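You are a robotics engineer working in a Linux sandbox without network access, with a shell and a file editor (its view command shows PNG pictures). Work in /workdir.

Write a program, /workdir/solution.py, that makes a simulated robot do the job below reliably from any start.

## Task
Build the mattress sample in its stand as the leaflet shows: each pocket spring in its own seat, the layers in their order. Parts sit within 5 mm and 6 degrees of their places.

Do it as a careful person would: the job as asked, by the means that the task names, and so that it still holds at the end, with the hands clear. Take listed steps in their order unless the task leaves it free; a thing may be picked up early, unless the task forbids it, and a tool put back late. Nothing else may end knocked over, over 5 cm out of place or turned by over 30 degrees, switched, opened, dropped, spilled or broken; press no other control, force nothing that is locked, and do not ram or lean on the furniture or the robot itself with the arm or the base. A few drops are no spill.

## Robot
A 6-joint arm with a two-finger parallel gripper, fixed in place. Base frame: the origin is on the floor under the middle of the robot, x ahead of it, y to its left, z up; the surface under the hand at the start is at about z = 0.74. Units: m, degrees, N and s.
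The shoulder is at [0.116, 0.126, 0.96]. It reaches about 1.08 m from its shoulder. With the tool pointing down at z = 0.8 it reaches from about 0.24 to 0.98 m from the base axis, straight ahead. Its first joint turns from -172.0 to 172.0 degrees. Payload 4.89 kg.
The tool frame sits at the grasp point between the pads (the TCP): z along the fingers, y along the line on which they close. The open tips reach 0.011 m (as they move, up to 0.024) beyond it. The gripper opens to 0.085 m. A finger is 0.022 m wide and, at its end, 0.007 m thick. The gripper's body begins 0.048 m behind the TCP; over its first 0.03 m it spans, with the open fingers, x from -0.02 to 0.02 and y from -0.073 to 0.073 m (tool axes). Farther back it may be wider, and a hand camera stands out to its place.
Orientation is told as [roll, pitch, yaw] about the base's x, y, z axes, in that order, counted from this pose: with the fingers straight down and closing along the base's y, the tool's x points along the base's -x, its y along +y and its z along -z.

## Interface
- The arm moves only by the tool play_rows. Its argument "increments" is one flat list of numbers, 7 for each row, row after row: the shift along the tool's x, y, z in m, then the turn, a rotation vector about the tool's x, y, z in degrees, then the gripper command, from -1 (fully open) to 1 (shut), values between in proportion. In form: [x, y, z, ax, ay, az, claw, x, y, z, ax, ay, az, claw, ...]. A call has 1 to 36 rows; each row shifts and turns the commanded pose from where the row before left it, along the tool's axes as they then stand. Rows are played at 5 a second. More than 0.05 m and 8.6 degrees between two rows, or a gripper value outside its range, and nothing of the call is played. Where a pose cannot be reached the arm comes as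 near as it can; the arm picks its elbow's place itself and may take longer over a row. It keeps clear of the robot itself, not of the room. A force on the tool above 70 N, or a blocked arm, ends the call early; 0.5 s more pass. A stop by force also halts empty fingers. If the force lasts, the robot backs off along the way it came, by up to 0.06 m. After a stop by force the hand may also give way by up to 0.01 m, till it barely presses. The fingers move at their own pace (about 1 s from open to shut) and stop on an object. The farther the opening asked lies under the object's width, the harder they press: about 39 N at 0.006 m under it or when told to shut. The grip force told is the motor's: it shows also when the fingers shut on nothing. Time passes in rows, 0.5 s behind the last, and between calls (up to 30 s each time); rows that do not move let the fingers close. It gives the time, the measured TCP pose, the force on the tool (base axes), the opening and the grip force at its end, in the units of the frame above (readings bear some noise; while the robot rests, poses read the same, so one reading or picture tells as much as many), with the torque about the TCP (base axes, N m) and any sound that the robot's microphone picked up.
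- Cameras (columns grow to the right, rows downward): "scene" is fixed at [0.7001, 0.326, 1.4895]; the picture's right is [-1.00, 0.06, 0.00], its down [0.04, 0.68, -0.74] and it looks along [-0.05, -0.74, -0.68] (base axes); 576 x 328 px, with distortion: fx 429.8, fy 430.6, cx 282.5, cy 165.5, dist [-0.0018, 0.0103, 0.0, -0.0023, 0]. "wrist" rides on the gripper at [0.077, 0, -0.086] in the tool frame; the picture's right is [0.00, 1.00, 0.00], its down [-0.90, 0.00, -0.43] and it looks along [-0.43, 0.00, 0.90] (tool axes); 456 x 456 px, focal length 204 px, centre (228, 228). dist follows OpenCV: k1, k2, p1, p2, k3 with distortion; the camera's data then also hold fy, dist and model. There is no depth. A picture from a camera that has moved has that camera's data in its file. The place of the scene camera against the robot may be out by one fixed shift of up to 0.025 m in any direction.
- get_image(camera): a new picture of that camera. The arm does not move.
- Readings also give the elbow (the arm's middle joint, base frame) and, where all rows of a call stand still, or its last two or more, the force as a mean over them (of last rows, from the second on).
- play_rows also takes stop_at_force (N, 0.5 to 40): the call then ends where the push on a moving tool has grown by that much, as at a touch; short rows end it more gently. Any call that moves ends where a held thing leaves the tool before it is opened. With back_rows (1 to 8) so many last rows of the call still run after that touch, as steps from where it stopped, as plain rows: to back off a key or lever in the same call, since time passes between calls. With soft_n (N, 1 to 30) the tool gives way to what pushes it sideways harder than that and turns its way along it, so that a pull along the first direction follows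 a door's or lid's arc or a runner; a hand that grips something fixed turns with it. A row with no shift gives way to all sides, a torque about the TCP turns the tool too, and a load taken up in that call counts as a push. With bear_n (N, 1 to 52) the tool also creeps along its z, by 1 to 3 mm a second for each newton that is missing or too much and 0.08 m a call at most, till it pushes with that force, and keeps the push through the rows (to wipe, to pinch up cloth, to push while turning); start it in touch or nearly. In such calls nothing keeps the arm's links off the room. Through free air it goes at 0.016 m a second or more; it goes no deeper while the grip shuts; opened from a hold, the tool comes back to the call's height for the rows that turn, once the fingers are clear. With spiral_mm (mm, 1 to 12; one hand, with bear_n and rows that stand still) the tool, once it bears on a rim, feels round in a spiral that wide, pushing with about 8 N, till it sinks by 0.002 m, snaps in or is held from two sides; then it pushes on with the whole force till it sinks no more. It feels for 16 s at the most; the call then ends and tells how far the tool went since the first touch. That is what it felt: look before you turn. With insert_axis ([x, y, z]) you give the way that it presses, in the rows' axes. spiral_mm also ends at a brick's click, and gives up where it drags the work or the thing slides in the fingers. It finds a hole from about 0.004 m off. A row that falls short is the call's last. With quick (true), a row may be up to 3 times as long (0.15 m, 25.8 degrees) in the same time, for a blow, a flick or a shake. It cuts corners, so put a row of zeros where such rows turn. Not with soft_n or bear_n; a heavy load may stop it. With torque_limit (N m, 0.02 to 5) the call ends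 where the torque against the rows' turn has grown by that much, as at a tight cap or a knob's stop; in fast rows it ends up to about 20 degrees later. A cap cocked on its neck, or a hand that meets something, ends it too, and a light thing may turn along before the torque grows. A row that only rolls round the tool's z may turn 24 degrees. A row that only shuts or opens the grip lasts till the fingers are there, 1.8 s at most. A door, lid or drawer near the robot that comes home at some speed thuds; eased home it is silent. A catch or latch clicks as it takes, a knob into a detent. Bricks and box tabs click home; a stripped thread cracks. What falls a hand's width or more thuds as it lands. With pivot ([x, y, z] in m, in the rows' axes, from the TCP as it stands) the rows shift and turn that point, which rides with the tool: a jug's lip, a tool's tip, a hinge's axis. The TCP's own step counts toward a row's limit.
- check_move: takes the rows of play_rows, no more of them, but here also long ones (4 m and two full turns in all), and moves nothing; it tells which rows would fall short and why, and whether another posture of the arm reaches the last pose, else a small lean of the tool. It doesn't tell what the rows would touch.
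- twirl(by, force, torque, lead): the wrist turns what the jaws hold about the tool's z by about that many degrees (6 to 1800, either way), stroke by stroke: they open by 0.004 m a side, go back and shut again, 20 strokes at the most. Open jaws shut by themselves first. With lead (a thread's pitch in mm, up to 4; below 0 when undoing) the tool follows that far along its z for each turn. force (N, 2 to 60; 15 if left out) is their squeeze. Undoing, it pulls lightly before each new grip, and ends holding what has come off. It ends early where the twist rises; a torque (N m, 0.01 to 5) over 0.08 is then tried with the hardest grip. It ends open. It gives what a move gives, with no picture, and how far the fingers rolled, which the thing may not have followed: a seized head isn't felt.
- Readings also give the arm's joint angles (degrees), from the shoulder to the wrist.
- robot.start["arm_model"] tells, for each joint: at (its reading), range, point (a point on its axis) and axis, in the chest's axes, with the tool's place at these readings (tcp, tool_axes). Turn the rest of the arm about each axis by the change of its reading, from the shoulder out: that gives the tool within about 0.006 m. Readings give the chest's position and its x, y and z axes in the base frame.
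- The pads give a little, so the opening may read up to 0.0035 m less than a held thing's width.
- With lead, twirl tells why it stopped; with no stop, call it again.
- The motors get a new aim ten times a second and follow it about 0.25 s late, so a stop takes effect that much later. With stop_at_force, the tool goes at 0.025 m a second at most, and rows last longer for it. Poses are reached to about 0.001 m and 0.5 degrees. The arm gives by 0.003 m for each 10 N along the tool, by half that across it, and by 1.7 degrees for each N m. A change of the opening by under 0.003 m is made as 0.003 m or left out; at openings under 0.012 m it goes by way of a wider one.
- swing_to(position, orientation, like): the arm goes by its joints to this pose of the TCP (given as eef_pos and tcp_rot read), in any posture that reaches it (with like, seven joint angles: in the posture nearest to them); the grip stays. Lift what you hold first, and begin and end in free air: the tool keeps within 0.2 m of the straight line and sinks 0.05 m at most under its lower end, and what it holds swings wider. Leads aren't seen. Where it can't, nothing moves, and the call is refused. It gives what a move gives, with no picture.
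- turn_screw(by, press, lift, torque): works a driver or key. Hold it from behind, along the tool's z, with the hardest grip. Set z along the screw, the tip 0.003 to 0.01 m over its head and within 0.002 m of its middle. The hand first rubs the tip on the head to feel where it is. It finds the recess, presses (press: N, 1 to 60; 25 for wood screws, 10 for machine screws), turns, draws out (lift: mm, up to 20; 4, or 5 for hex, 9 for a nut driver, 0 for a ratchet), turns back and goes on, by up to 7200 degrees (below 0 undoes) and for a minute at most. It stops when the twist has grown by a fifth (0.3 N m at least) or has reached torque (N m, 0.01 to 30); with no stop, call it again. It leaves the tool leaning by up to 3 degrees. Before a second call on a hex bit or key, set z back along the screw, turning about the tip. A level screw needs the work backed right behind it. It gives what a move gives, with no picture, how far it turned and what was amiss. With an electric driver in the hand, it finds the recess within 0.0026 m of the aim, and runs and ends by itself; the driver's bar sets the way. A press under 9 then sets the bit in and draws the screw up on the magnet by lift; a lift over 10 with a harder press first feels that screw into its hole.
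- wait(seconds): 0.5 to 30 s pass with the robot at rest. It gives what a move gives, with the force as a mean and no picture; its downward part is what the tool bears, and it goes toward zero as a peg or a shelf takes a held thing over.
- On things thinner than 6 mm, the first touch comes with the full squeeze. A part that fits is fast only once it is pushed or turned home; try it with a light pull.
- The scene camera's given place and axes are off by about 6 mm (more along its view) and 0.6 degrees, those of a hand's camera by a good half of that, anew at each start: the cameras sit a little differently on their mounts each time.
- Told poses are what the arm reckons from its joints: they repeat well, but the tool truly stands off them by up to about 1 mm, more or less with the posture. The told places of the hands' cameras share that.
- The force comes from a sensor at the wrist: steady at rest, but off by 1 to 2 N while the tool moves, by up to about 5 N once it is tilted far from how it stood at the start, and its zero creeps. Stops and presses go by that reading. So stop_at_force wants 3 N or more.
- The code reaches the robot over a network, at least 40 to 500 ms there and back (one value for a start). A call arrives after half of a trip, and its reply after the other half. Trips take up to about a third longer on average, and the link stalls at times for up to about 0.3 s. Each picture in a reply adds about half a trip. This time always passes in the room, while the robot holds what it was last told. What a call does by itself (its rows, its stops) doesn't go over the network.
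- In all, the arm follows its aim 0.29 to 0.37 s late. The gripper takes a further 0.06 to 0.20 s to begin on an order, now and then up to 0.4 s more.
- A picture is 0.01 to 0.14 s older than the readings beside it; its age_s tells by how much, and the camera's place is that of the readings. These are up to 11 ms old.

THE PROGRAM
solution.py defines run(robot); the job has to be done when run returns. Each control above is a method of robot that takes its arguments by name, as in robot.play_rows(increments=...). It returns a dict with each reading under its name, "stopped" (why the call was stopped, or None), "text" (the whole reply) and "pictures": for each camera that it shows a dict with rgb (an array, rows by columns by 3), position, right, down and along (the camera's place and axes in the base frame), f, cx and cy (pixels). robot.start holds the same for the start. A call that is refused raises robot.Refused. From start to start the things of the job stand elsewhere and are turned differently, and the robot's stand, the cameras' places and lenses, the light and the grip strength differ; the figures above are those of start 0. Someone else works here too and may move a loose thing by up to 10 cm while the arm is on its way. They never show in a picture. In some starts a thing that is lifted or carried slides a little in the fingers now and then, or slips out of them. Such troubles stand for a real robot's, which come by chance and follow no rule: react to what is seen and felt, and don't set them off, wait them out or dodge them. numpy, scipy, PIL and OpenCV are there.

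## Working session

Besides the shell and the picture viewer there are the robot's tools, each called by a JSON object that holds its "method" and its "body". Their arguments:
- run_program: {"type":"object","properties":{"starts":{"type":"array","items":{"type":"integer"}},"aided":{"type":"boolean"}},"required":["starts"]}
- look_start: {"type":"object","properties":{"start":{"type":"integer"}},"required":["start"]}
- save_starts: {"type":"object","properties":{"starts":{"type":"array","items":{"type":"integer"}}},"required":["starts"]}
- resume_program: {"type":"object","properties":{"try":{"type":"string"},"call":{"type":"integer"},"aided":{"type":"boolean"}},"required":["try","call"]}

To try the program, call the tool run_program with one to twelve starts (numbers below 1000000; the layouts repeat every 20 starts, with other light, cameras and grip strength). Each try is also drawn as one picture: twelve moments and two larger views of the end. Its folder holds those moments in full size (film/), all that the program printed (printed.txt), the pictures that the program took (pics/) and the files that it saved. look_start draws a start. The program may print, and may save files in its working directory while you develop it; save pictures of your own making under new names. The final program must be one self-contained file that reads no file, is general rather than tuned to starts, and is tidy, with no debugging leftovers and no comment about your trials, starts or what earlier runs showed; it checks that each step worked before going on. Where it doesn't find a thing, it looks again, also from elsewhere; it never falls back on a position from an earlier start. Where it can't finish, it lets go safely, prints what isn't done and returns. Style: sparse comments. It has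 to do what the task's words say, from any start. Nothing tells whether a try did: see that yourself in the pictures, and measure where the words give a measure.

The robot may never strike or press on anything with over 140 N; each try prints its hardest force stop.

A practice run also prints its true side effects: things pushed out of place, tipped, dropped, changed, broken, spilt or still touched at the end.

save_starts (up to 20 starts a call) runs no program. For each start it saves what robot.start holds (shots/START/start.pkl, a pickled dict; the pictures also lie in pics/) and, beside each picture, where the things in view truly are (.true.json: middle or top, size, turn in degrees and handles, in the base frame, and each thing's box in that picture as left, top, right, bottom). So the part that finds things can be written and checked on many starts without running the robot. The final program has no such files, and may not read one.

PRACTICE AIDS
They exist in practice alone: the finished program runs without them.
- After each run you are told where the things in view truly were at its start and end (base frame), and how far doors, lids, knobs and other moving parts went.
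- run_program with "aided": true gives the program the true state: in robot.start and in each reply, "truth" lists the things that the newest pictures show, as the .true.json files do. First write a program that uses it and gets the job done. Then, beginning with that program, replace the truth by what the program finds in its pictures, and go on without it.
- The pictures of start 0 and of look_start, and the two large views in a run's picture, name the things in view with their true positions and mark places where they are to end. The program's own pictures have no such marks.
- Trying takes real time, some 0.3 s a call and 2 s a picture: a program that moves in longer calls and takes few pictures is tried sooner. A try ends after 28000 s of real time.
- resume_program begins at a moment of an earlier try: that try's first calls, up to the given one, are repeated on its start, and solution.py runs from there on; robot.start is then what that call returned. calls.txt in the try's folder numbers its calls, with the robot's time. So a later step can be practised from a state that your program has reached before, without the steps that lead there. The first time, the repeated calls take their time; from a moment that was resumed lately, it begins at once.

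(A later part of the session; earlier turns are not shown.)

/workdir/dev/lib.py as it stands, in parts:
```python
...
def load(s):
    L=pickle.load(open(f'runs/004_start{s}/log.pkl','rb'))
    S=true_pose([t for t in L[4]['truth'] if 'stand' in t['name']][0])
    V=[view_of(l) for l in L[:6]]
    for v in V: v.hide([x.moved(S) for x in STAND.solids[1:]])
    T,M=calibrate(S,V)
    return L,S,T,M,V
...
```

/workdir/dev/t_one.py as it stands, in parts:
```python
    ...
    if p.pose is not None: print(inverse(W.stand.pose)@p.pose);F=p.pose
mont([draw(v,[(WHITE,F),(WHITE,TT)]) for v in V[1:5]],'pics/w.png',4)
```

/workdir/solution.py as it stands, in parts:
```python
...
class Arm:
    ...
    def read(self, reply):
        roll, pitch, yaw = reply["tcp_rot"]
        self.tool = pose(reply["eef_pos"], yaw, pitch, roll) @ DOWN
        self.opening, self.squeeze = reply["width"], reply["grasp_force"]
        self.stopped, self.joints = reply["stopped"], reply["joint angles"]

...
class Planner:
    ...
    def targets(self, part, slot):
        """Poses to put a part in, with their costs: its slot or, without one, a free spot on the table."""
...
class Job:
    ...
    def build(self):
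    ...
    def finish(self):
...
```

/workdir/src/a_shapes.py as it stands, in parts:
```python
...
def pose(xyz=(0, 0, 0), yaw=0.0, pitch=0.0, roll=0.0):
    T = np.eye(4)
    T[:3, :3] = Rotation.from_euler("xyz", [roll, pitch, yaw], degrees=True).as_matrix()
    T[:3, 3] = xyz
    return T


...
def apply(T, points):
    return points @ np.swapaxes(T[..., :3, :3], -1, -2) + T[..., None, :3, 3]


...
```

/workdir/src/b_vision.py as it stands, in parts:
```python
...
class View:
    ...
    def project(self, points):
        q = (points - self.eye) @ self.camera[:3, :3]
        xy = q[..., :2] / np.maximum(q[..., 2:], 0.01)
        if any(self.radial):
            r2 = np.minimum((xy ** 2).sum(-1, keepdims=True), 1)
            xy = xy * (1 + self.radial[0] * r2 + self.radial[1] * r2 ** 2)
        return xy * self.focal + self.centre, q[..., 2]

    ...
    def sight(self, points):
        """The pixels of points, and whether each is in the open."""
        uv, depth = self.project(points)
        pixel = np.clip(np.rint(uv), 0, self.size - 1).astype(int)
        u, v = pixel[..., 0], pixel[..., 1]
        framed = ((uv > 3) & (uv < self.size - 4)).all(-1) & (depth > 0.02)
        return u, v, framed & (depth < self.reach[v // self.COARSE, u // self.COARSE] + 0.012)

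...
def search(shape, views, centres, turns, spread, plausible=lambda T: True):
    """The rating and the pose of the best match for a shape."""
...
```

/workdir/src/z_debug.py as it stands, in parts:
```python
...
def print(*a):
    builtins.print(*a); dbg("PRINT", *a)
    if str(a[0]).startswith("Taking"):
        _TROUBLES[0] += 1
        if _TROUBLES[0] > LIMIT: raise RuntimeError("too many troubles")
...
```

{"method": "run_program", "body": {"starts": [47,60,61,62,63,64,65,66,67,68,69,70], "aided": true}}

```text
start 47: the program ran to its end; ended at 424 s after 222 calls; force stops 0; side effects: none; picture: runs/044_start47/film.png
truly, at the start (base frame, m): base foam middle [0.714, -0.241, 0.752], turned -60.0 degrees; pocket spring middle [0.624, -0.604, 0.79], turned 155.0 degrees; pocket spring middle [0.491, -0.631, 0.79], turned -12.0 degrees; pocket spring middle [0.776, -0.449, 0.79], turned -96.0 degrees; pocket spring middle [0.581, -0.715, 0.79], turned 15.0 degrees; felt pad middle [0.328, -0.767, 0.748], turned -35.0 degrees; latex layer middle [0.579, -0.281, 0.752], turned -41.0 degrees; quilted top middle [0.43, -0.723, 0.753], turned -47.0 degrees; sample stand middle [0.474, -0.474, 0.831], turned -135.0 degrees
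truly, at the end (base frame, m): base foam middle [0.474, -0.475, 0.774], turned -135.0 degrees; pocket spring middle [0.533, -0.418, 0.83], turned 151.0 degrees; pocket spring middle [0.493, -0.455, 0.83], turned -12.0 degrees; pocket spring middle [0.455, -0.493, 0.83], turned -112.0 degrees; pocket spring middle [0.417, -0.531, 0.83], turned 0.0 degrees; felt pad middle [0.475, -0.473, 0.888], turned 45.0 degrees; latex layer middle [0.474, -0.474, 0.908], turned -135.0 degrees; quilted top middle [0.474, -0.474, 0.933], turned 45.0 degrees; sample stand middle [0.474, -0.474, 0.831], turned -135.0 degrees
Taking stock again: the base foam slipped out of the fingers.
The sample is built.

start 60: the program ran to its end; ended at 487 s after 224 calls; force stops 0; side effects: none; picture: runs/044_start60/film.png
truly, at the start (base frame, m): base foam middle [0.899, -0.204, 0.752], turned 139.0 degrees; pocket spring middle [0.694, -0.526, 0.79], turned -47.0 degrees; pocket spring middle [0.739, -0.42, 0.79], turned 4.0 degrees; pocket spring middle [0.66, -0.606, 0.79], turned 107.0 degrees; pocket spring middle [0.57, -0.556, 0.79], turned 158.0 degrees; felt pad middle [0.306, -0.693, 0.748], turned 74.0 degrees; latex layer middle [0.786, -0.238, 0.752], turned -43.0 degrees; quilted top middle [0.432, -0.573, 0.753], turned -44.0 degrees; sample stand middle [0.58, -0.368, 0.831], turned -135.0 degrees
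truly, at the end (base frame, m): base foam middle [0.581, -0.368, 0.774], turned 45.0 degrees; pocket spring middle [0.639, -0.309, 0.83], turned -47.0 degrees; pocket spring middle [0.601, -0.348, 0.83], turned 4.0 degrees; pocket spring middle [0.561, -0.385, 0.83], turned 114.0 degrees; pocket spring middle [0.525, -0.424, 0.83], turned 173.0 degrees; felt pad middle [0.581, -0.368, 0.888], turned 45.0 degrees; latex layer middle [0.58, -0.369, 0.908], turned -135.0 degrees; quilted top middle [0.58, -0.369, 0.933], turned 45.0 degrees; sample stand middle [0.58, -0.368, 0.831], turned -135.0 degrees; leaflet middle [0.834, -0.644, 0.873], turned -134.0 degrees
Taking stock again: the latex layer slipped out of the fingers.
The sample is built.

start 61: the program ran to its end; ended at 415 s after 215 calls; force stops 0; side effects: none; picture: runs/044_start61/film.png
truly, at the start (base frame, m): base foam middle [0.551, 0.531, 0.752], turned 46.0 degrees; pocket spring middle [0.71, 0.224, 0.79], turned 116.0 degrees; pocket spring middle [0.797, 0.24, 0.79], turned 85.0 degrees; pocket spring middle [0.762, 0.13, 0.79], turned 92.0 degrees; pocket spring middle [0.705, 0.051, 0.79], turned 176.0 degrees; felt pad middle [0.659, -0.246, 0.748], turned -134.0 degrees; latex layer middle [0.583, 0.372, 0.752], turned 0.0 degrees; quilted top middle [0.61, -0.066, 0.753], turned 5.0 degrees; sample stand middle [0.57, 0.15, 0.831], turned -90.0 degrees
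truly, at the end (base frame, m): base foam middle [0.571, 0.15, 0.774], turned -90.0 degrees; pocket spring middle [0.572, 0.233, 0.83], turned 132.0 degrees; pocket spring middle [0.572, 0.124, 0.83], turned 85.0 degrees; pocket spring middle [0.572, 0.178, 0.83], turned 92.0 degrees; pocket spring middle [0.57, 0.07, 0.83], turned 176.0 degrees; felt pad middle [0.57, 0.151, 0.888], turned -90.0 degrees; latex layer middle [0.571, 0.15, 0.908], turned -90.0 degrees; quilted top middle [0.571, 0.15, 0.933], turned 90.0 degrees; sample stand middle [0.57, 0.15, 0.831], turned -90.0 degrees; leaflet middle [0.955, 0.113, 0.873], turned -95.0 degrees
Taking stock again: the base foam is not where it was seen.
The sample is built.

start 62: the program ran to its end; ended at 504 s after 259 calls; force stops 0; side effects: none; picture: runs/044_start62/film.png
truly, at the start (base frame, m): base foam middle [0.778, -0.239, 0.752], turned -49.0 degrees; pocket spring middle [0.638, -0.5, 0.79], turned 91.0 degrees; pocket spring middle [0.72, -0.459, 0.79], turned -167.0 degrees; pocket spring middle [0.569, -0.659, 0.79], turned -118.0 degrees; pocket spring middle [0.672, -0.603, 0.79], turned -73.0 degrees; felt pad middle [0.235, -0.653, 0.748], turned -59.0 degrees; latex layer middle [0.74, -0.35, 0.752], turned -41.0 degrees; quilted top middle [0.349, -0.603, 0.753], turned -47.0 degrees
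truly, at the end (base frame, m): base foam middle [0.509, -0.44, 0.774], turned -135.0 degrees; pocket spring middle [0.567, -0.383, 0.83], turned 90.0 degrees; pocket spring middle [0.528, -0.421, 0.83], turned 174.0 degrees; pocket spring middle [0.489, -0.459, 0.83], turned -120.0 degrees; pocket spring middle [0.451, -0.496, 0.83], turned -65.0 degrees; felt pad middle [0.509, -0.44, 0.888], turned 45.0 degrees; latex layer middle [0.509, -0.439, 0.908], turned -135.0 degrees; quilted top middle [0.509, -0.439, 0.933], turned 45.0 degrees; sample stand middle [0.509, -0.438, 0.831], turned -135.0 degrees
Taking stock again: the blue spring slipped out of the fingers.
The blue spring stopped off its place; lifting it again.
Taking stock again: the felt pad slipped out of the fingers.
The sample is built.

start 63: the program ran to its end; ended at 444 s after 216 calls; force stops 0; side effects: none; picture: runs/044_start63/film.png
truly, at the start (base frame, m): base foam middle [0.77, -0.167, 0.752], turned 95.0 degrees; pocket spring middle [0.638, -0.398, 0.79], turned -40.0 degrees; pocket spring middle [0.741, -0.461, 0.79], turned -170.0 degrees; pocket spring middle [0.549, -0.634, 0.79], turned -129.0 degrees; pocket spring middle [0.556, -0.527, 0.79], turned 78.0 degrees; felt pad middle [0.211, -0.654, 0.748], turned 97.0 degrees; latex layer middle [0.625, -0.242, 0.752], turned -46.0 degrees; quilted top middle [0.361, -0.573, 0.753], turned -44.0 degrees
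truly, at the end (base frame, m): base foam middle [0.474, -0.404, 0.774], turned 45.0 degrees; pocket spring middle [0.532, -0.346, 0.83], turned -67.0 degrees; pocket spring middle [0.455, -0.423, 0.83], turned 175.0 degrees; pocket spring middle [0.493, -0.385, 0.83], turned -128.0 degrees; pocket spring middle [0.417, -0.463, 0.83], turned 63.0 degrees; felt pad middle [0.474, -0.404, 0.888], turned 45.0 degrees; latex layer middle [0.474, -0.402, 0.908], turned -135.0 degrees; quilted top middle [0.474, -0.403, 0.933], turned 45.0 degrees; sample stand middle [0.474, -0.403, 0.831], turned -135.0 degrees
Taking stock again: the white spring is not where it was seen.
The sample is built.

start 64: the program ran to its end; ended at 448 s after 223 calls; force stops 0; side effects: none; picture: runs/044_start64/film.png
truly, at the start (base frame, m): base foam middle [0.627, 0.483, 0.752], turned -151.0 degrees; pocket spring middle [0.715, 0.126, 0.79], turned -9.0 degrees; pocket spring middle [0.731, 0.219, 0.79], turned 7.0 degrees; pocket spring middle [0.772, 0.019, 0.79], turned -81.0 degrees; pocket spring middle [0.69, 0.043, 0.79], turned -35.0 degrees; felt pad middle [0.672, -0.23, 0.748], turned 163.0 degrees; latex layer middle [0.621, 0.31, 0.752], turned 0.0 degrees; quilted top middle [0.663, -0.104, 0.753], turned -1.0 degrees; sample stand middle [0.57, 0.1, 0.831], turned -90.0 degrees; leaflet middle [0.959, 0.088, 0.873], turned -89.0 degrees
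truly, at the end (base frame, m): base foam middle [0.571, 0.101, 0.774], turned -90.0 degrees; pocket spring middle [0.571, 0.183, 0.83], turned -10.0 degrees; pocket spring middle [0.572, 0.128, 0.83], turned 7.0 degrees; pocket spring middle [0.572, 0.074, 0.83], turned -110.0 degrees; pocket spring middle [0.571, 0.02, 0.83], turned -49.0 degrees; felt pad middle [0.57, 0.1, 0.888], turned -90.0 degrees; latex layer middle [0.571, 0.1, 0.908], turned -90.0 degrees; quilted top middle [0.57, 0.1, 0.933], turned 90.0 degrees; sample stand middle [0.57, 0.1, 0.831], turned -90.0 degrees
Taking stock again: the base foam slipped out of the fingers.
The sample is built.

start 65: the program ran to its end; ended at 491 s after 253 calls; force stops 0; side effects: none; picture: runs/044_start65/film.png
truly, at the start (base frame, m): base foam middle [0.458, -0.756, 0.752], turned -37.0 degrees; pocket spring middle [0.181, -0.686, 0.79], turned -108.0 degrees; pocket spring middle [-0.008, -0.796, 0.79], turned -121.0 degrees; pocket spring middle [-0.045, -0.698, 0.79], turned 18.0 degrees; pocket spring middle [0.178, -0.772, 0.79], turned -11.0 degrees; felt pad middle [-0.247, -0.618, 0.748], turned 91.0 degrees; latex layer middle [0.261, -0.659, 0.752], turned -89.0 degrees; quilted top middle [-0.161, -0.627, 0.753], turned -86.0 degrees; sample stand middle [0.05, -0.57, 0.831], turned 180.0 degrees
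truly, at the end (base frame, m): base foam middle [0.049, -0.571, 0.774], turned 0.0 degrees; pocket spring middle [0.131, -0.571, 0.83], turned -137.0 degrees; pocket spring middle [0.022, -0.57, 0.83], turned -121.0 degrees; pocket spring middle [0.076, -0.571, 0.83], turned 18.0 degrees; pocket spring middle [-0.032, -0.571, 0.83], turned -13.0 degrees; felt pad middle [0.051, -0.57, 0.888], turned -180.0 degrees; latex layer middle [0.05, -0.57, 0.908], turned 180.0 degrees; quilted top middle [0.05, -0.57, 0.933], turned 0.0 degrees; sample stand middle [0.05, -0.57, 0.831], turned -180.0 degrees
Taking stock again: the white spring slipped out of the fingers.
Taking stock again: the white spring slipped out of the fingers.
The sample is built.

start 66: the program ran to its end; ended at 430 s after 195 calls; force stops 0; side effects: none; picture: runs/044_start66/film.png
truly, at the start (base frame, m): base foam middle [0.77, -0.114, 0.752], turned -47.0 degrees; pocket spring middle [0.698, -0.431, 0.79], turned 169.0 degrees; pocket spring middle [0.777, -0.368, 0.79], turned -142.0 degrees; pocket spring middle [0.76, -0.484, 0.79], turned -130.0 degrees; pocket spring middle [0.605, -0.548, 0.79], turned 43.0 degrees; felt pad middle [0.4, -0.677, 0.748], turned -25.0 degrees; latex layer middle [0.818, -0.276, 0.752], turned -46.0 degrees; quilted top middle [0.459, -0.551, 0.753], turned 139.0 degrees
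truly, at the end (base frame, m): base foam middle [0.581, -0.368, 0.774], turned -135.0 degrees; pocket spring middle [0.639, -0.311, 0.83], turned -146.0 degrees; pocket spring middle [0.601, -0.349, 0.83], turned -142.0 degrees; pocket spring middle [0.562, -0.387, 0.83], turned -130.0 degrees; pocket spring middle [0.524, -0.426, 0.83], turned 43.0 degrees; felt pad middle [0.581, -0.368, 0.888], turned 45.0 degrees; latex layer middle [0.581, -0.368, 0.908], turned -135.0 degrees; quilted top middle [0.581, -0.367, 0.933], turned -135.0 degrees; sample stand middle [0.58, -0.367, 0.831], turned -135.0 degrees
The sample is built.

start 67: the program ran to its end; ended at 365 s after 194 calls; force stops 0; side effects: none; picture: runs/044_start67/film.png
truly, at the start (base frame, m): base foam middle [0.714, -0.241, 0.752], turned -60.0 degrees; pocket spring middle [0.624, -0.603, 0.79], turned 155.0 degrees; pocket spring middle [0.491, -0.631, 0.79], turned -12.0 degrees; pocket spring middle [0.776, -0.448, 0.79], turned -96.0 degrees; pocket spring middle [0.582, -0.714, 0.79], turned 15.0 degrees; felt pad middle [0.328, -0.767, 0.748], turned -35.0 degrees; latex layer middle [0.579, -0.28, 0.752], turned -41.0 degrees; quilted top middle [0.43, -0.722, 0.753], turned -47.0 degrees; sample stand middle [0.474, -0.474, 0.831], turned -135.0 degrees
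truly, at the end (base frame, m): base foam middle [0.474, -0.475, 0.774], turned -135.0 degrees; pocket spring middle [0.493, -0.455, 0.83], turned -12.0 degrees; pocket spring middle [0.455, -0.492, 0.83], turned -112.0 degrees; pocket spring middle [0.416, -0.532, 0.83], turned 0.0 degrees; felt pad middle [0.474, -0.474, 0.888], turned 45.0 degrees; latex layer middle [0.474, -0.474, 0.908], turned -135.0 degrees; quilted top middle [0.474, -0.473, 0.933], turned 45.0 degrees; sample stand middle [0.474, -0.474, 0.831], turned -135.0 degrees
The sample is built.

start 68: the program ran to its end; ended at 477 s after 214 calls; force stops 0; side effects: none; picture: runs/044_start68/film.png
truly, at the start (base frame, m): base foam middle [0.865, -0.18, 0.752], turned 9.0 degrees; pocket spring middle [0.556, -0.558, 0.79], turned -46.0 degrees; pocket spring middle [0.715, -0.407, 0.79], turned 77.0 degrees; pocket spring middle [0.771, -0.473, 0.79], turned -27.0 degrees; pocket spring middle [0.667, -0.494, 0.79], turned 114.0 degrees; felt pad middle [0.238, -0.638, 0.748], turned 2.0 degrees; latex layer middle [0.755, -0.322, 0.752], turned -47.0 degrees; quilted top middle [0.423, -0.581, 0.753], turned -51.0 degrees; sample stand middle [0.544, -0.403, 0.831], turned -135.0 degrees
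truly, at the end (base frame, m): base foam middle [0.544, -0.404, 0.774], turned 45.0 degrees; pocket spring middle [0.602, -0.345, 0.83], turned -46.0 degrees; pocket spring middle [0.563, -0.383, 0.83], turned 77.0 degrees; pocket spring middle [0.525, -0.422, 0.83], turned -27.0 degrees; pocket spring middle [0.487, -0.46, 0.83], turned 111.0 degrees; felt pad middle [0.545, -0.403, 0.888], turned 45.0 degrees; latex layer middle [0.544, -0.403, 0.908], turned -135.0 degrees; quilted top middle [0.544, -0.403, 0.933], turned 45.0 degrees; sample stand middle [0.544, -0.403, 0.831], turned -135.0 degrees
Taking stock again: the white spring is not where it was seen.
The sample is built.

start 69: the program ran to its end; ended at 505 s after 230 calls; force stops 0; side effects: none; picture: runs/044_start69/film.png
truly, at the start (base frame, m): base foam middle [0.401, -0.654, 0.752], turned -84.0 degrees; pocket spring middle [0.064, -0.811, 0.79], turned 102.0 degrees; pocket spring middle [0.196, -0.684, 0.79], turned -18.0 degrees; pocket spring middle [0.07, -0.695, 0.79], turned 15.0 degrees; pocket spring middle [-0.019, -0.744, 0.79], turned -18.0 degrees; felt pad middle [-0.23, -0.475, 0.748], turned 93.0 degrees; latex layer middle [0.306, -0.587, 0.752], turned -90.0 degrees; quilted top middle [-0.134, -0.594, 0.753], turned -89.0 degrees; sample stand middle [0.1, -0.57, 0.831], turned 180.0 degrees
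truly, at the end (base frame, m): base foam middle [0.101, -0.571, 0.774], turned 180.0 degrees; pocket spring middle [0.021, -0.57, 0.83], turned 86.0 degrees; pocket spring middle [0.128, -0.573, 0.83], turned -18.0 degrees; pocket spring middle [0.075, -0.573, 0.83], turned 15.0 degrees; felt pad middle [0.1, -0.569, 0.888], turned 0.0 degrees; latex layer middle [0.1, -0.571, 0.908], turned 180.0 degrees; quilted top middle [0.101, -0.571, 0.933], turned 0.0 degrees; sample stand middle [0.1, -0.57, 0.831], turned 180.0 degrees
The sample is built.

start 70: the program ran to its end; ended at 428 s after 225 calls; force stops 0; side effects: none; picture: runs/044_start70/film.png
truly, at the start (base frame, m): base foam middle [0.833, -0.051, 0.752], turned 124.0 degrees; pocket spring middle [0.578, -0.556, 0.79], turned -162.0 degrees; pocket spring middle [0.716, -0.335, 0.79], turned 82.0 degrees; pocket spring middle [0.614, -0.441, 0.79], turned -53.0 degrees; pocket spring middle [0.306, -0.689, 0.79], turned -171.0 degrees; felt pad middle [0.381, -0.588, 0.748], turned -41.0 degrees; latex layer middle [0.678, -0.183, 0.752], turned -45.0 degrees; quilted top middle [0.456, -0.546, 0.753], turned -45.0 degrees
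truly, at the end (base frame, m): base foam middle [0.544, -0.332, 0.774], turned 45.0 degrees; pocket spring middle [0.602, -0.273, 0.83], turned -131.0 degrees; pocket spring middle [0.525, -0.351, 0.83], turned 67.0 degrees; pocket spring middle [0.564, -0.313, 0.83], turned -54.0 degrees; pocket spring middle [0.486, -0.388, 0.83], turned -140.0 degrees; felt pad middle [0.545, -0.333, 0.888], turned 45.0 degrees; latex layer middle [0.545, -0.332, 0.908], turned 45.0 degrees; quilted top middle [0.545, -0.332, 0.933], turned 45.0 degrees; sample stand middle [0.544, -0.332, 0.831], turned -135.0 degrees; leaflet middle [0.803, -0.606, 0.873], turned -138.0 degrees
The sample is built.
```

```bash
cd /workdir && python3 -m dev.score '044*'
```

```text
044_start47 1.0 2.1 0.1 0.1 0.4 1.4 0.0 0.0 stand moved 0.0
044_start60 1.0 2.4 2.1 2.1 2.6 1.0 1.0 1.0 stand moved 0.0
044_start61 1.0 2.8 2.2 2.2 1.0 1.0 1.0 1.0 stand moved 0.0
044_start62 2.0 2.4 2.1 2.1 1.0 2.0 1.0 1.0 stand moved 0.0
044_start63 1.0 0.8 1.1 0.9 2.7 1.0 1.0 0.0 stand moved 0.0
044_start64 1.4 2.2 2.2 2.2 1.4 0.0 1.0 0.0 stand moved 0.0
044_start65 1.4 1.0 1.4 1.0 1.4 1.0 0.0 0.0 stand moved 0.0
044_start66 1.4 2.1 2.2 1.4 2.1 1.4 1.4 1.0 stand moved 0.0
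044_start67 1.0 1.7 0.1 1.1 1.0 0.0 0.0 1.0 stand moved 0.0
044_start68 1.0 1.0 0.9 0.1 0.4 1.0 0.0 0.0 stand moved 0.0
044_start69 1.4 2.2 3.2 3.6 2.0 1.0 1.0 1.4 stand moved 0.0
044_start70 0.0 1.9 0.9 0.1 1.5 1.4 1.0 1.0 stand moved 0.0
```

```bash
cd /workdir && cat > dev/tmp.py <<'E'
from dev.lib import *
import re
best={}
for f in sorted(glob.glob('runs/04[234]_*/log.pkl')+glob.glob('runs/039_*/log.pkl')):
    s=int(re.search(r'start(\d+)',f)[1]); 
    if s%20 in best: continue
    L=pickle.load(open(f,'rb')); T=L[-1]['poses'][1]
    if T is None: continue
    u,v=np.meshgrid(np.linspace(-.21,.21,300),np.linspace(.297,0,212))
    P_=apply(T@pose((0,0,.005),roll=-30),np.c_[u.ravel(),0*u.ravel(),v.ravel()])
    sc=[]
    for l in L[:40]:
        V=View(l['pic'],l['tool'],l['width'],L[-1]['mount']); sc.append(V.sight(P_[::97])[2].mean())
    l=L[int(np.argmax(sc))];V=View(l['pic'],l['tool'],l['width'],L[-1]['mount'])
    uv=V.project(P_)[0].reshape(212,300,2).astype('f4')
    im=cv2.remap(np.asarray(l['pic']['rgb'])[:,:,::-1].copy(),uv,None,cv2.INTER_CUBIC);cv2.putText(im,str(s),(250,20),0,.6,(0,0,255),2);best[s%20]=im
print(sorted(best))
ims=[best[k] for k in sorted(best)];ims+=[0*ims[0]]*(20-len(ims))
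cv2.imwrite('pics/w.png',np.vstack([np.hstack(ims[i:i+5]) for i in range(0,20,5)]))
E
python3 -m dev.tmp
```

```text
[0, 1, 2, 3, 4, 5, 6, 7, 8, 9, 10, 11, 12, 13, 14, 15, 16, 17, 18, 19]
```

View /workdir/pics/w.png

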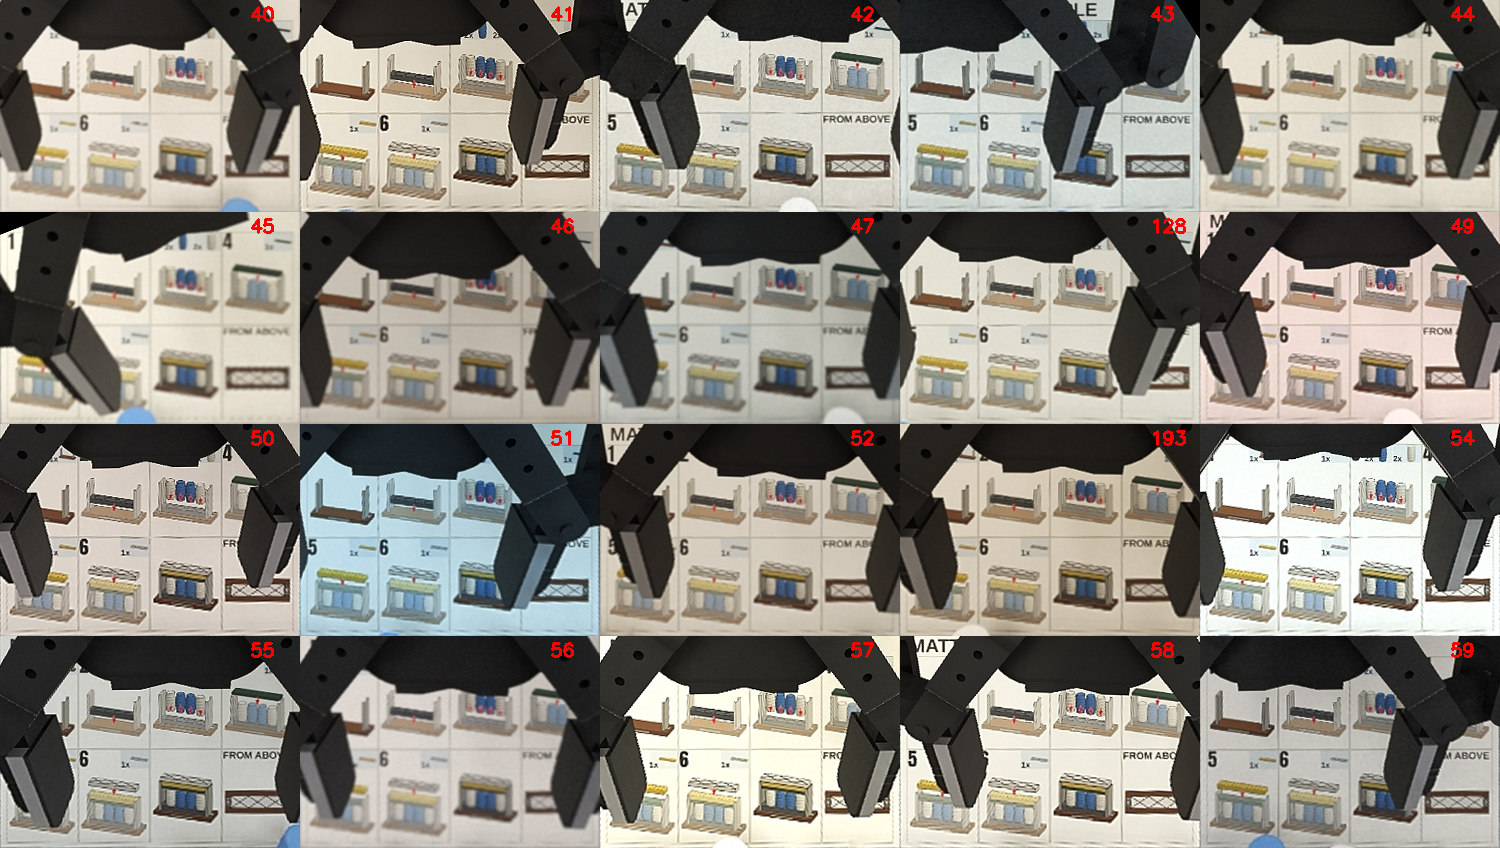

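```bash
cd /workdir && wc -l src/*.py && cat src/f_job.py
```

```text
  316 src/a_shapes.py
  283 src/b_vision.py
  223 src/c_world.py
  125 src/d_arm.py
  329 src/e_plan.py
  360 src/f_job.py
  109 src/z_debug.py
 1745 total


# ---------------------------------------------------------------- the job

class Job:
    ROUNDS, PATIENCE = 40, 8
    # Spots in the stand's frame to look at, each with the hand's yaw against the stand.
    NEAR = ((-0.3, 0.07, 90), (0, 0.07, 90), (0.3, 0.07, 90), (0.12, 0, 180), (-0.12, 0, 0))
    WIDE = ((-0.5, 0.15, 30), (-0.3, -0.2, 60), (0, -0.22, 90), (0.3, -0.2, 120), (0.5, 0.15, 150), (0, 0.2, 160))

    def __init__(self, robot):
        self.arm, self.world = Arm(robot), World()
        self.planner = Planner(self.arm, self.world)
        self.mount = None
        self.held = self.seat = None
        self.located, self.unsure, self.doubts = False, True, []

    # ---- moving

    def mind(self, touch_expected=False):
        """Checks the move just made for a slip or a collision."""
        arm, part = self.arm, self.held
        if part:
            part.put(arm.tool @ self.seat)
            if not arm.holds():
                self.held = None
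                part.put(None)
                raise Trouble(f"the {part.shape.name} slipped out of the fingers")
        if arm.stopped and not touch_expected:
            raise Trouble(f"the arm stopped: {arm.stopped}")

    def go(self, goal, step=0.02):
        self.arm.go(goal, step)
        self.mind()

    def feel(self, goal, force=4):
        """Moves slowly; tells how far short of the goal a touch ended the move."""
        touched = self.arm.feel(goal, force)
        self.mind(touch_expected=True)
        return apart(self.arm.tool, goal) if touched else 0.0

    def travel(self, goals):
        """Takes a clear route to the first goal that has one; tells whether there was any."""
        for goal in goals:
            for path in islice(self.planner.routes(self.arm.tool, goal, self.held, self.seat), 0, 40, 7):
                if self.arm.agrees(path):
                    self.arm.follow(path)
                    self.mind()
                    return True
        return False

    def rise(self, height):
        """Goes straight up, as far as the arm reaches."""
        for z in np.arange(height - self.arm.tool[2, 3], 0.005, -0.02):
            if self.arm.posture(between(self.arm.tool, raised(self.arm.tool, z), 8))[0].min() > -0.5:
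                return self.go(raised(self.arm.tool, z))

    # ---- looking

    def view(self):
        view = View(self.arm.picture("wrist"), self.arm.tool, self.arm.opening, self.mount)
        if self.world.stand.pose is not None:
            self.world.balance(view)
        return view

    def views_of(self, spots):
        stand = self.world.stand.pose
        return [self.view() for x, y, yaw in spots
                if self.travel(self.planner.viewpoints((stand @ pose((x, y, 0)))[:3, 3], heading(stand) + yaw))]

    def find_stand(self):
        """Takes a hint from the scene camera, and sweeps the table where that does not lead to the stand."""
        table = patch(pose(), (-0.6, 1.1), (-1.1, 1.1), (0,), 0.012)
        self.arm.unfold()
        self.rise(1.06)
        for azimuth in (None, -45, 0, -85, 40, 80):
            if azimuth is not None:
                self.travel(self.planner.viewpoints((pose(yaw=azimuth) @ pose((0.6, 0, 0)))[:3, 3], azimuth))
            for camera in ("scene", "wrist"):
                view = self.view() if camera == "wrist" else View(self.arm.picture(camera))
                view.balance(patch(self.arm.tool, (-0.3, 0.3), (-0.3, 0.3), (0,), 0.03))
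                rating, T = search(STAND, [view], table, spins(4), FLAT)
                if rating > 0.4 and self.confirm_stand(T):
                    return
        raise Trouble("the stand was not found")

    def confirm_stand(self, hint):
        outward = hint[:3, 1] * np.sign(hint[:2, 1] @ hint[:2, 3])
        self.travel(self.planner.viewpoints(hint[:3, 3], np.degrees(np.arctan2(outward[1], outward[0]))))
        view = self.view()
        view.balance(patch(hint, (-0.4, 0.4), (-0.2, 0.2), (0,), 0.03))
        rating, T = search(STAND, [view], patch(hint, (-0.1, 0.1), (-0.1, 0.1), (0,), 0.007), spins(4), FLAT)
        if rating > POOR:
            self.world.move_stand(T)
        return rating > POOR

    def survey(self):
        """Looks at everything from several sides, and further afield for what is missing."""
        world = self.world
        if not self.located:
            self.find_stand()
        views = self.views_of(self.NEAR)
        if len(views) < 2:
            raise Trouble("the hand has no way to its viewpoints")
        if self.mount is None:
            world.prepare(views, world.stand)
            T, mount = calibrate(best_fit(STAND, slid(world.stand.pose), views, FLAT)[1], views)
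            if support(STAND, T, views) > FAIR:
                self.mount = mount
                world.move_stand(T)
        self.located = self.mount is not None and world.track_stand(views)
        if not self.located:
            raise Trouble("the stand is not where it was seen")
        for part in self.doubts:
            if not world.in_stand(part):
                part.put(None)
        world.take_stock(views)
        for part in world.lost():
            if part.pose is None and part.last_seen is not None:
                x, y = (inverse(world.stand.pose) @ part.last_seen)[:2, 3]
                views += self.views_of([(x + dx, min(y + dy, 0.2), yaw) for dx, dy, yaw in ((-0.1, 0, 20), (0, -0.1, 90), (0.1, 0, 160))])
                world.take_stock(views[-6:])
        if world.lost():
            world.take_stock(views[:5] + self.views_of(self.WIDE))
        self.unsure, self.doubts = False, []

    def look(self):
        """Checks the part in the hand and those near it in a new picture."""
        world, view = self.world, self.view()
        if self.held:
            self.measure_held(view)
        for part in world.parts:
            if part is not self.held and part.pose is not None:
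                if np.linalg.norm((part.pose - view.tool)[:2, 3]) < 0.17 and world.track(part, [view]) is False:
                    self.doubts.append(part)
        return view

    def between_fingers(self, part, guess, view, spread):
        """The rating and the pose of a part in or next to the grip."""
        self.world.prepare([view], part)
        shape, best, tries = part.shape.squeezed(self.arm.opening), (0, guess), [(pose(), spread)]
        if self.held:
            slides = [pose((0, 0, 0.007)), pose((0.006, 0, 0)), pose((-0.006, 0, 0))] + [pose(pitch=a) for a in (8, -8, 16, -16)]
            tries += [(slide, spread) for slide in slides]
            if shape.round:
                # A spring's tilt shows poorly, so it counts as unchanged while that fits.
                tries.insert(0, (pose(), (*spread[:3], 0.2, 0.2, 0.01)))
        for number, (slide, spread) in enumerate(tries):
            T = fit(shape, view.tool @ slide @ inverse(view.tool) @ guess, [view], spread, (10, 7, 4, 3, 2, 2))
            best = max(best, (support(shape, T, [view]) - 0.08 * (number > 0), T), key=lambda c: c[0])
            if best[0] > GOOD:
                break
        return best

    def measure_held(self, view):
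        shape = self.held.shape
        self.world.prepare([view], self.held)
        if pinched(shape, self.seat) or exposure(shape, view.tool @ self.seat, view) < 0.2:
            return
        spread = (0.004, 0.004, 0.005, 3, 3, 0.01) if shape.round else (0.002, 0.002, 0.005, 0.3, 3, 1)
        rating, T = self.between_fingers(self.held, view.tool @ self.seat, view, spread)
        if rating < POOR:
            raise Trouble(f"the {shape.name} is not in the fingers as it was taken")
        self.seat = inverse(view.tool) @ T
        self.held.put(T)

    # ---- handling

    def hover(self, part, tool):
        """Brings the open hand above a pose at a part, and checks the part from there."""
        self.arm.asked = READY
        if not self.travel([raised(tool, HOVER)]):
            raise Trouble(f"there is no clear way to the {part.shape.name}")
        self.look()
        if self.doubts:
            raise Trouble(f"the {self.doubts[0].shape.name} is not where it was seen")

    def push(self, part, first, last):
        before = part.pose
        self.arm.grip(POINTED)
        if not self.feel(first):
            self.feel(last, 6)
        self.go(shifted(self.arm.tool, 0.01 * unit((first - last)[:3, 3])))
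        self.rise(self.arm.tool[2, 3] + HOVER)
        self.arm.grip(READY)
        self.survey()
        if part.pose is not None and apart(part.pose, before) < 0.015:
            raise Trouble(f"the {part.shape.name} could not be pushed clear")

    def pick(self, part, tool, grip):
        arm, shape = self.arm, part.shape
        self.go(raised(tool, HOVER))
        if self.feel(tool) > 0.003:
            raise Trouble(f"the hand met something on its way down to the {shape.name}")
        guess, play = self.world.resting(part)
        rating, T = self.between_fingers(part, guess, self.view(), LOOSE if play is LOOSE else (0.003, 0.003, 0.002, 0.1, 0.1, 1))
        if rating < POOR or apart(T, guess) > 0.007:
            raise Trouble(f"the {shape.name} is not where it was seen")
        arm.grip(max(shape.height - 0.009, 0.012) if pinched(shape, grip) else SHUT)
        if not arm.holds():
            raise Trouble(f"the fingers closed on nothing instead of the {shape.name}")
        seat = aligned(shape, inverse(arm.tool) @ T, inverse(grip))
        seat[1, 3] = 0
        self.held, self.seat = part, seat
        self.go(raised(arm.tool, LIFT), 0.01)

    def carry(self, slot):
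        """Takes the held part to where it can move in; gives the target, or None if there is no way."""
        part, planner = self.held, self.planner
        options = planner.landings(part, self.seat, slot, planner.targets(part, slot))
        for _, target in sorted(options, key=lambda o: o[0] + planner.wrist_travel(self.arm.tool, o[1] @ inverse(self.seat)) / 300):
            if self.travel(planner.approaches(part, self.seat, slot, target, self.arm.tool)):
                return target
        return None

    def insert(self, slot, target):
        """Lowers the held part into its slot; tells whether it sits right there."""
        part, shape = self.held, self.held.shape

        def tool_at(height):
            places = [T for _, T in self.planner.targets(part, slot)]
            return raised(min(places, key=lambda T: turn_between(T, target)), height) @ inverse(self.seat)

        if not self.world.stand_stays(self.look()):
            raise Trouble("the stand is not where it was seen")
        headroom = self.planner.headroom(part, target, slot)
        if any(map(self.world.in_stand, self.doubts)) or slot not in self.world.progress()[1]:
            raise Trouble("a part in the stand has shifted")
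        if not self.travel([tool_at(headroom)]):
            return False
        entry = 0.016 if shape.round else max(headroom - 0.014, 0.012)
        place = self.world.place(slot)[1]
        for _ in range(3):
            if clearance(apply(tool_at(0), hand_points(READY, 0.007)), self.world.stand.solids) < 0:
                break
            self.go(tool_at(headroom))
            short = 1.0
            if not self.feel(tool_at(entry)):
                self.look()
                self.go(tool_at(entry))
                short = self.feel(tool_at(-0.004))
            if self.spring_seated(place) if shape.round else short < 0.007 or self.layer_eased(place):
                part.put(raised(part.pose, (place - part.pose)[2, 3]) if shape.round else aligned(shape, place, part.pose))
                return True
            print(f"The {shape.name} stopped off its place; lifting it again.")
            self.go(raised(self.arm.tool, tool_at(headroom)[2, 3] - self.arm.tool[2, 3]), 0.01)
            self.look()
        return False

    def spring_seated(self, place):
        self.measure_held(self.view())
        x, y, z = (self.held.pose - place)[:3, 3]
        return np.hypot(x, y) < 0.003 and z < 0.003 and misfit(self.held.shape, self.held.pose, place)[1] < 3

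    def layer_eased(self, place):
        """Frees a layer whose end rides high on a post and presses it level; tells whether it is down."""
        for _ in range(5):
            self.measure_held(self.view())
            error = inverse(place) @ aligned(self.held.shape, self.held.pose, place)
            slope, height = error[2, 0], error[2, 3]
            if abs(slope) < 0.04 and height < 0.006:
                return True
            away = -0.0012 * np.sign(slope) * (abs(slope) > 0.025)
            self.go(shifted(self.arm.tool, place[:3, :3] @ (away, 0, 0.002)))
            self.feel(raised(self.arm.tool, -max(height, 0) - 0.007), 8)
        return False

    def set_aside(self):
        """Puts the held part on a free spot of the table, or else down where it is."""
        part = self.held
        target = self.carry(None)
        if target is None:
            lowest = apply(part.pose, part.shape.hull)[:, 2].min()
            self.feel(raised(self.arm.tool, TABLE - lowest))
        else:
            try:
                self.measure_held(self.view())
            except Trouble as trouble:
                print(f"Putting it down as it is: {trouble}.")
            self.go(raised(target, 0.03) @ inverse(self.seat))
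            self.feel(raised(target, -0.001) @ inverse(self.seat))
        self.doubts.append(part)
        self.release()

    def release(self):
        self.held = self.seat = None
        self.arm.let_go()
        self.rise(self.arm.tool[2, 3] + HOVER)

    def transfer(self, part, slot, tool, grip):
        self.pick(part, tool, grip)
        target = self.carry(slot) if slot else None
        if target is not None and self.insert(slot, target):
            self.release()
            self.look()
        else:
            self.set_aside()

    def advance(self):
        """Makes the next move, following a part that lies a little differently than planned."""
        for _ in range(4):
            part, slot, grasp, push = self.planner.next_move()
            seen = part.pose
            self.hover(part, (grasp or push)[0])
            if push and apart(part.pose, seen) < 0.005:
                return self.push(part, *push)
            if grasp:
                planned, grip = grasp
                tool = aligned(part.shape, part.pose, planned @ inverse(grip)) @ grip
                if apart(tool, planned) < 0.01 and turn_between(tool, planned) < 6:
                    if self.planner.room(tool, HOVER, self.planner.obstacles()) > 0.0015:
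                        return self.transfer(part, slot, tool, grip)
        raise Trouble("the next part does not stay where it was seen")

    def back_off(self):
        """Leaves the hand empty and clear of the things."""
        if self.held:
            self.rise(self.arm.tool[2, 3] + LIFT)
            self.set_aside()
        elif self.arm.asked != READY:
            self.arm.grip(READY)
        self.rise(max(self.arm.tool[2, 3], TABLE + RIM + 0.04))

    def done(self):
        return not self.world.progress()[1]

    def build(self):
        troubles = 0
        for _ in range(self.ROUNDS):
            try:
                if troubles:
                    self.back_off()
                if self.unsure or self.doubts:
                    self.survey()
                if self.done():
                    return
                self.planner.whim = 0.5 * troubles
                self.advance()
                troubles = 0
            except Trouble as trouble:
                print(f"Taking stock again: {trouble}.")
                self.unsure, troubles = True, troubles + 1
                if troubles == self.PATIENCE:
                    return

    def finish(self):
        try:
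            self.back_off()
            self.rise(1.06)
        except Trouble as trouble:
            print(f"While leaving: {trouble}.")
        seated = [] if self.world.stand.pose is None else self.world.progress()[0]
        missing = [part.shape.name for part in self.world.parts if part not in seated]
        print("Not in place: " + ", ".join(missing) + "." if missing else "The sample is built.")


def run(robot):
    job = Job(robot)
    job.build()
    job.finish()
```

```bash
cd /workdir && cat src/d_arm.py && cat build.sh
```

```text
# ---------------------------------------------------------------- the arm

class Trouble(Exception):
    """A step did not work; the job takes stock and tries again."""


@lru_cache(maxsize=None)
def hand_points(opening, step):
    return np.vstack([s.surface(step) for s in hand_solids(opening)])


class Arm:
    UPPER, FOREARM, SIDE, WRIST, HAND = 0.425, 0.392, 0.134, 0.1, 0.242
    # The first joint's limit beside the robot's mast, by the upper arm's lean.
    MAST = ((26, 35, 40, 46, 61), (-107, -112, -115, -121, -145))

    def __init__(self, robot):
        self.robot = robot
        self.base = np.add(robot.start["chest position"], robot.start["arm_model"]["point"][0])
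        self.body = Solid.between((-0.15, -0.17, 0.5), (0.2, 0.17, 1.1))
        self.asked = OPEN
        self.read(robot.start)
        self.aim = self.tool

    def read(self, reply):
        roll, pitch, yaw = reply["tcp_rot"]
        self.tool = pose(reply["eef_pos"], yaw, pitch, roll) @ DOWN
        self.opening, self.squeeze = reply["width"], reply["grasp_force"]
        self.stopped, self.joints = reply["stopped"], reply["joint angles"]

    def posture(self, tools):
        """For tool poses: the margin to the arm's limits in degrees, the last joint, and points along the links."""
        along = tools[:, :3, 2]
        wrist = tools[:, :3, 3] - self.HAND * along - self.base
        radius = np.maximum(np.hypot(wrist[:, 0], wrist[:, 1]), 0.2)
        turn = np.arctan2(wrist[:, 1], wrist[:, 0]) - np.arcsin(self.SIDE / radius)
        out = np.c_[np.cos(turn), np.sin(turn), 0 * turn]
        left = np.cross([0, 0, 1], out)
        axis = unit(np.cross(along, left))
        end = wrist - self.WRIST * axis - self.SIDE * left
        span = np.linalg.norm(end, axis=1)
        rise = np.arccos(np.clip((self.UPPER ** 2 + span ** 2 - self.FOREARM ** 2) / (2 * self.UPPER * span), -1, 1))
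        lean = np.arctan2((end * out).sum(1), end[:, 2]) - rise
        roll = np.degrees(np.arctan2((np.cross(tools[:, :3, 0], axis) * along).sum(1), -(axis * tools[:, :3, 0]).sum(1)))
        margin = np.min([np.degrees(turn) - np.interp(np.degrees(lean), *self.MAST), 2 * np.degrees(rise) - 12,
                         172 - np.abs(roll), 200 * (radius - 0.3)], axis=0)
        elbow = self.UPPER * (np.sin(lean)[:, None] * out + np.cos(lean)[:, None] * [0, 0, 1])
        links = [wrist - 0.5 * self.WRIST * axis, end + self.SIDE * left, end + 0.06 * left, end, (2 * end + elbow) / 3]
        return margin, roll, np.stack(links, 1) + self.base

    def unfold(self):
        """Swings the arm, where it stands with its shoulder or wrist flipped, into the posture that paths are planned for."""
        x, y = (self.tool[:3, 3] - self.base)[:2]
        azimuth = np.degrees(np.arctan2(y, x))
        if abs(wrap(self.joints[0] - azimuth)) < 90 and self.joints[5] > 0:
            return
        for turn, height in product(sorted(range(-80, 81, 20), key=lambda a: abs(a - azimuth)), (1.12, 1.25)):
            spot = (pose((*self.base[:2], height), turn) @ pose((0.48, self.SIDE, 0)))[:3, 3]
            try:
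                self.read(self.robot.swing_to(position=spot.tolist(), orientation=[0, 0, turn], like=[turn, 0, 0, 90, 90, 90, 0]))
            except self.robot.Refused:
                continue
            self.aim = self.tool
            return
        raise Trouble("the arm has no way out of its posture")

    def rows(self, path, openings=None):
        steps = inverse(np.concatenate([self.aim[None], path[:-1]])) @ path
        turns = Rotation.from_matrix(steps[:, :3, :3]).as_rotvec(degrees=True)
        openings = np.full(len(path), self.asked) if openings is None else openings
        return np.c_[steps[:, :3, 3], turns, 1 - 2 * openings / OPEN]

    def agrees(self, path):
        """Whether the robot's own check lets the path pass."""
        coarse = path[np.unique(np.linspace(0, len(path) - 1, 30).round().astype(int))]
        try:
            return "fall short" not in self.robot.check_move(increments=self.rows(coarse).ravel().tolist())["text"]
        except self.robot.Refused:
            return False

    def follow(self, path, **options):
        """Plays a path; ends early, with self.stopped set, at a touch or a slip."""
        rows = self.rows(np.concatenate([path, path[-1:]]))
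        for start in range(0, len(rows), 36):
            reply = self.robot.play_rows(increments=rows[start:start + 36].ravel().tolist(), **options)
            self.read(reply)
            self.aim = self.tool.copy()
            if turn_between(path[-1], self.tool) < 0.6:
                # The reading lags small turns, so rows count mostly from the commanded orientation.
                self.aim[:3, :3] = between(path[-1], self.tool, 4)[0, :3, :3]
            if self.stopped:
                return
            if "out of reach" in reply["text"]:
                raise Trouble("a pose was out of reach")

    def go(self, goal, step=0.025, **options):
        count = int(max(apart(self.tool, goal) / step, turn_between(self.tool, goal) / 5)) + 1
        self.follow(between(self.aim, goal, count), **options)

    def feel(self, goal, force):
        """Goes slowly, and tells whether a touch ended the move."""
        self.go(goal, 0.005, stop_at_force=force)
        return bool(self.stopped)

    def grip(self, opening):
        self.asked = opening
        self.follow(self.aim[None])

    def let_go(self):
        """Opens slowly, since a soft part springs back and can catch on fingers that leave fast."""
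        self.asked = READY
        openings = np.r_[np.arange(SHUT + 0.003, 0.06, 0.003), 0.066, [READY] * 4]
        self.read(self.robot.play_rows(increments=self.rows(np.array([self.aim] * len(openings)), openings).ravel().tolist()))
        self.aim[:3, 3] = self.tool[:3, 3]

    def holds(self):
        """Soft parts push back only weakly, so a low reading is taken again."""
        if self.squeeze < 1:
            self.squeeze = self.robot.wait(seconds=0.5)["grasp_force"]
        return self.squeeze >= 1

    def picture(self, camera):
        return self.robot.get_image(camera=camera)["pictures"][camera]
#!/bin/sh
cd /workdir
if [ "$1" = dev ]; then cat src/[a-z]_*.py > solution.py; else cat src/[a-y]_*.py > solution.py; fi
python3 -m py_compile solution.py && wc -l solution.py
```

```bash
cd /workdir && cat > dev/e1.py <<'EOF'
from dev.ed import *
sub(F, """        self.planner = Planner(self.arm, self.world)
        self.mount = None
""", """        self.planner = Planner(self.arm, self.world)
        self.setbacks = (Trouble, robot.Refused)
        self.mount = None
""")
sub(F, """            except Trouble as trouble:
                print(f"Taking stock again: {trouble}.")""", """            except self.setbacks as trouble:
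                print(f"Taking stock again: {trouble}.")""")
sub(F, """        except Trouble as trouble:
            print(f"While leaving: {trouble}.")""", """        except self.setbacks as trouble:
            print(f"While leaving: {trouble}.")""")
sub(F, """    job.build()
    job.finish()""", """    try:
        job.build()
    finally:
        job.finish()""")
EOF
python3 -m dev.e1 && ./build.sh && (python3 -m pyflakes solution.py 2>&1 | head) ; python3 - <<'EOF'
import ast,re
src=open('/workdir/solution.py').read()
t=ast.parse(src)
names=set()
for n in ast.walk(t):
    if isinstance(n,(ast.FunctionDef,ast.ClassDef)): names.add(n.name)
    if isinstance(n,(ast.Import,ast.ImportFrom)):
        for a in n.names: names.add((a.asname or a.name).split('.')[0])
for n in t.body:
    if isinstance(n,ast.Assign):
        for x in ast.walk(n.targets[0]):
            if isinstance(x,ast.Name): names.add(x.id)
for n in ast.walk(t):
    if isinstance(n,ast.Attribute) and isinstance(n.ctx,ast.Store): names.add(n.attr)
    if isinstance(n,ast.ClassDef):
        for b in n.body:
            if isinstance(b,ast.Assign):
                for x in ast.walk(b.targets[0]):
                    if isinstance(x,ast.Name): names.add(x.id)
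for k in sorted(names):
    if len(re.findall(r'\b'+k+r'\b',src))<2: print('unused',k)
print(re.findall(r'open\(|truth|pickle|imwrite|\.save\(|np\.load',src))
EOF
grep -n '#' solution.py | head -60
```

```text
1639 solution.py
python3.13: No module named pyflakes
[]
26:# ---------------------------------------------------------------- geometry
163:# ---------------------------------------------------------------- shapes
319:# ---------------------------------------------------------------- vision
602:# ---------------------------------------------------------------- what is where
759:                # One picture tells distance poorly, so a level part counts as resting where it did.
780:                # A missing part may lie on this one and hide it.
825:# ---------------------------------------------------------------- the arm
838:    # The first joint's limit beside the robot's mast, by the upper arm's lean.
913:                # The reading lags small turns, so rows count mostly from the commanded orientation.
950:# ---------------------------------------------------------------- planning
953:# Grips that cost more only serve to shift a part on the table.
980:        # A layer that leans on something is taken high up, one on its edge by its faces, one upside down by an end.
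1106:            # From beyond a post the wrist camera cannot see an outer seat.
1117:            # A spring that has to stay lying goes along the stand's front, where a leaning hand can stand it up.
1120:            # A layer on its edge or upside down is set down aslant, and falls flat.
1279:# ---------------------------------------------------------------- the job
1283:    # Spots in the stand's frame to look at, each with the hand's yaw against the stand.
1295:    # ---- moving
1335:    # ---- looking
1423:                # A spring's tilt shows poorly, so it counts as unchanged while that fits.
1444:    # ---- handling
```

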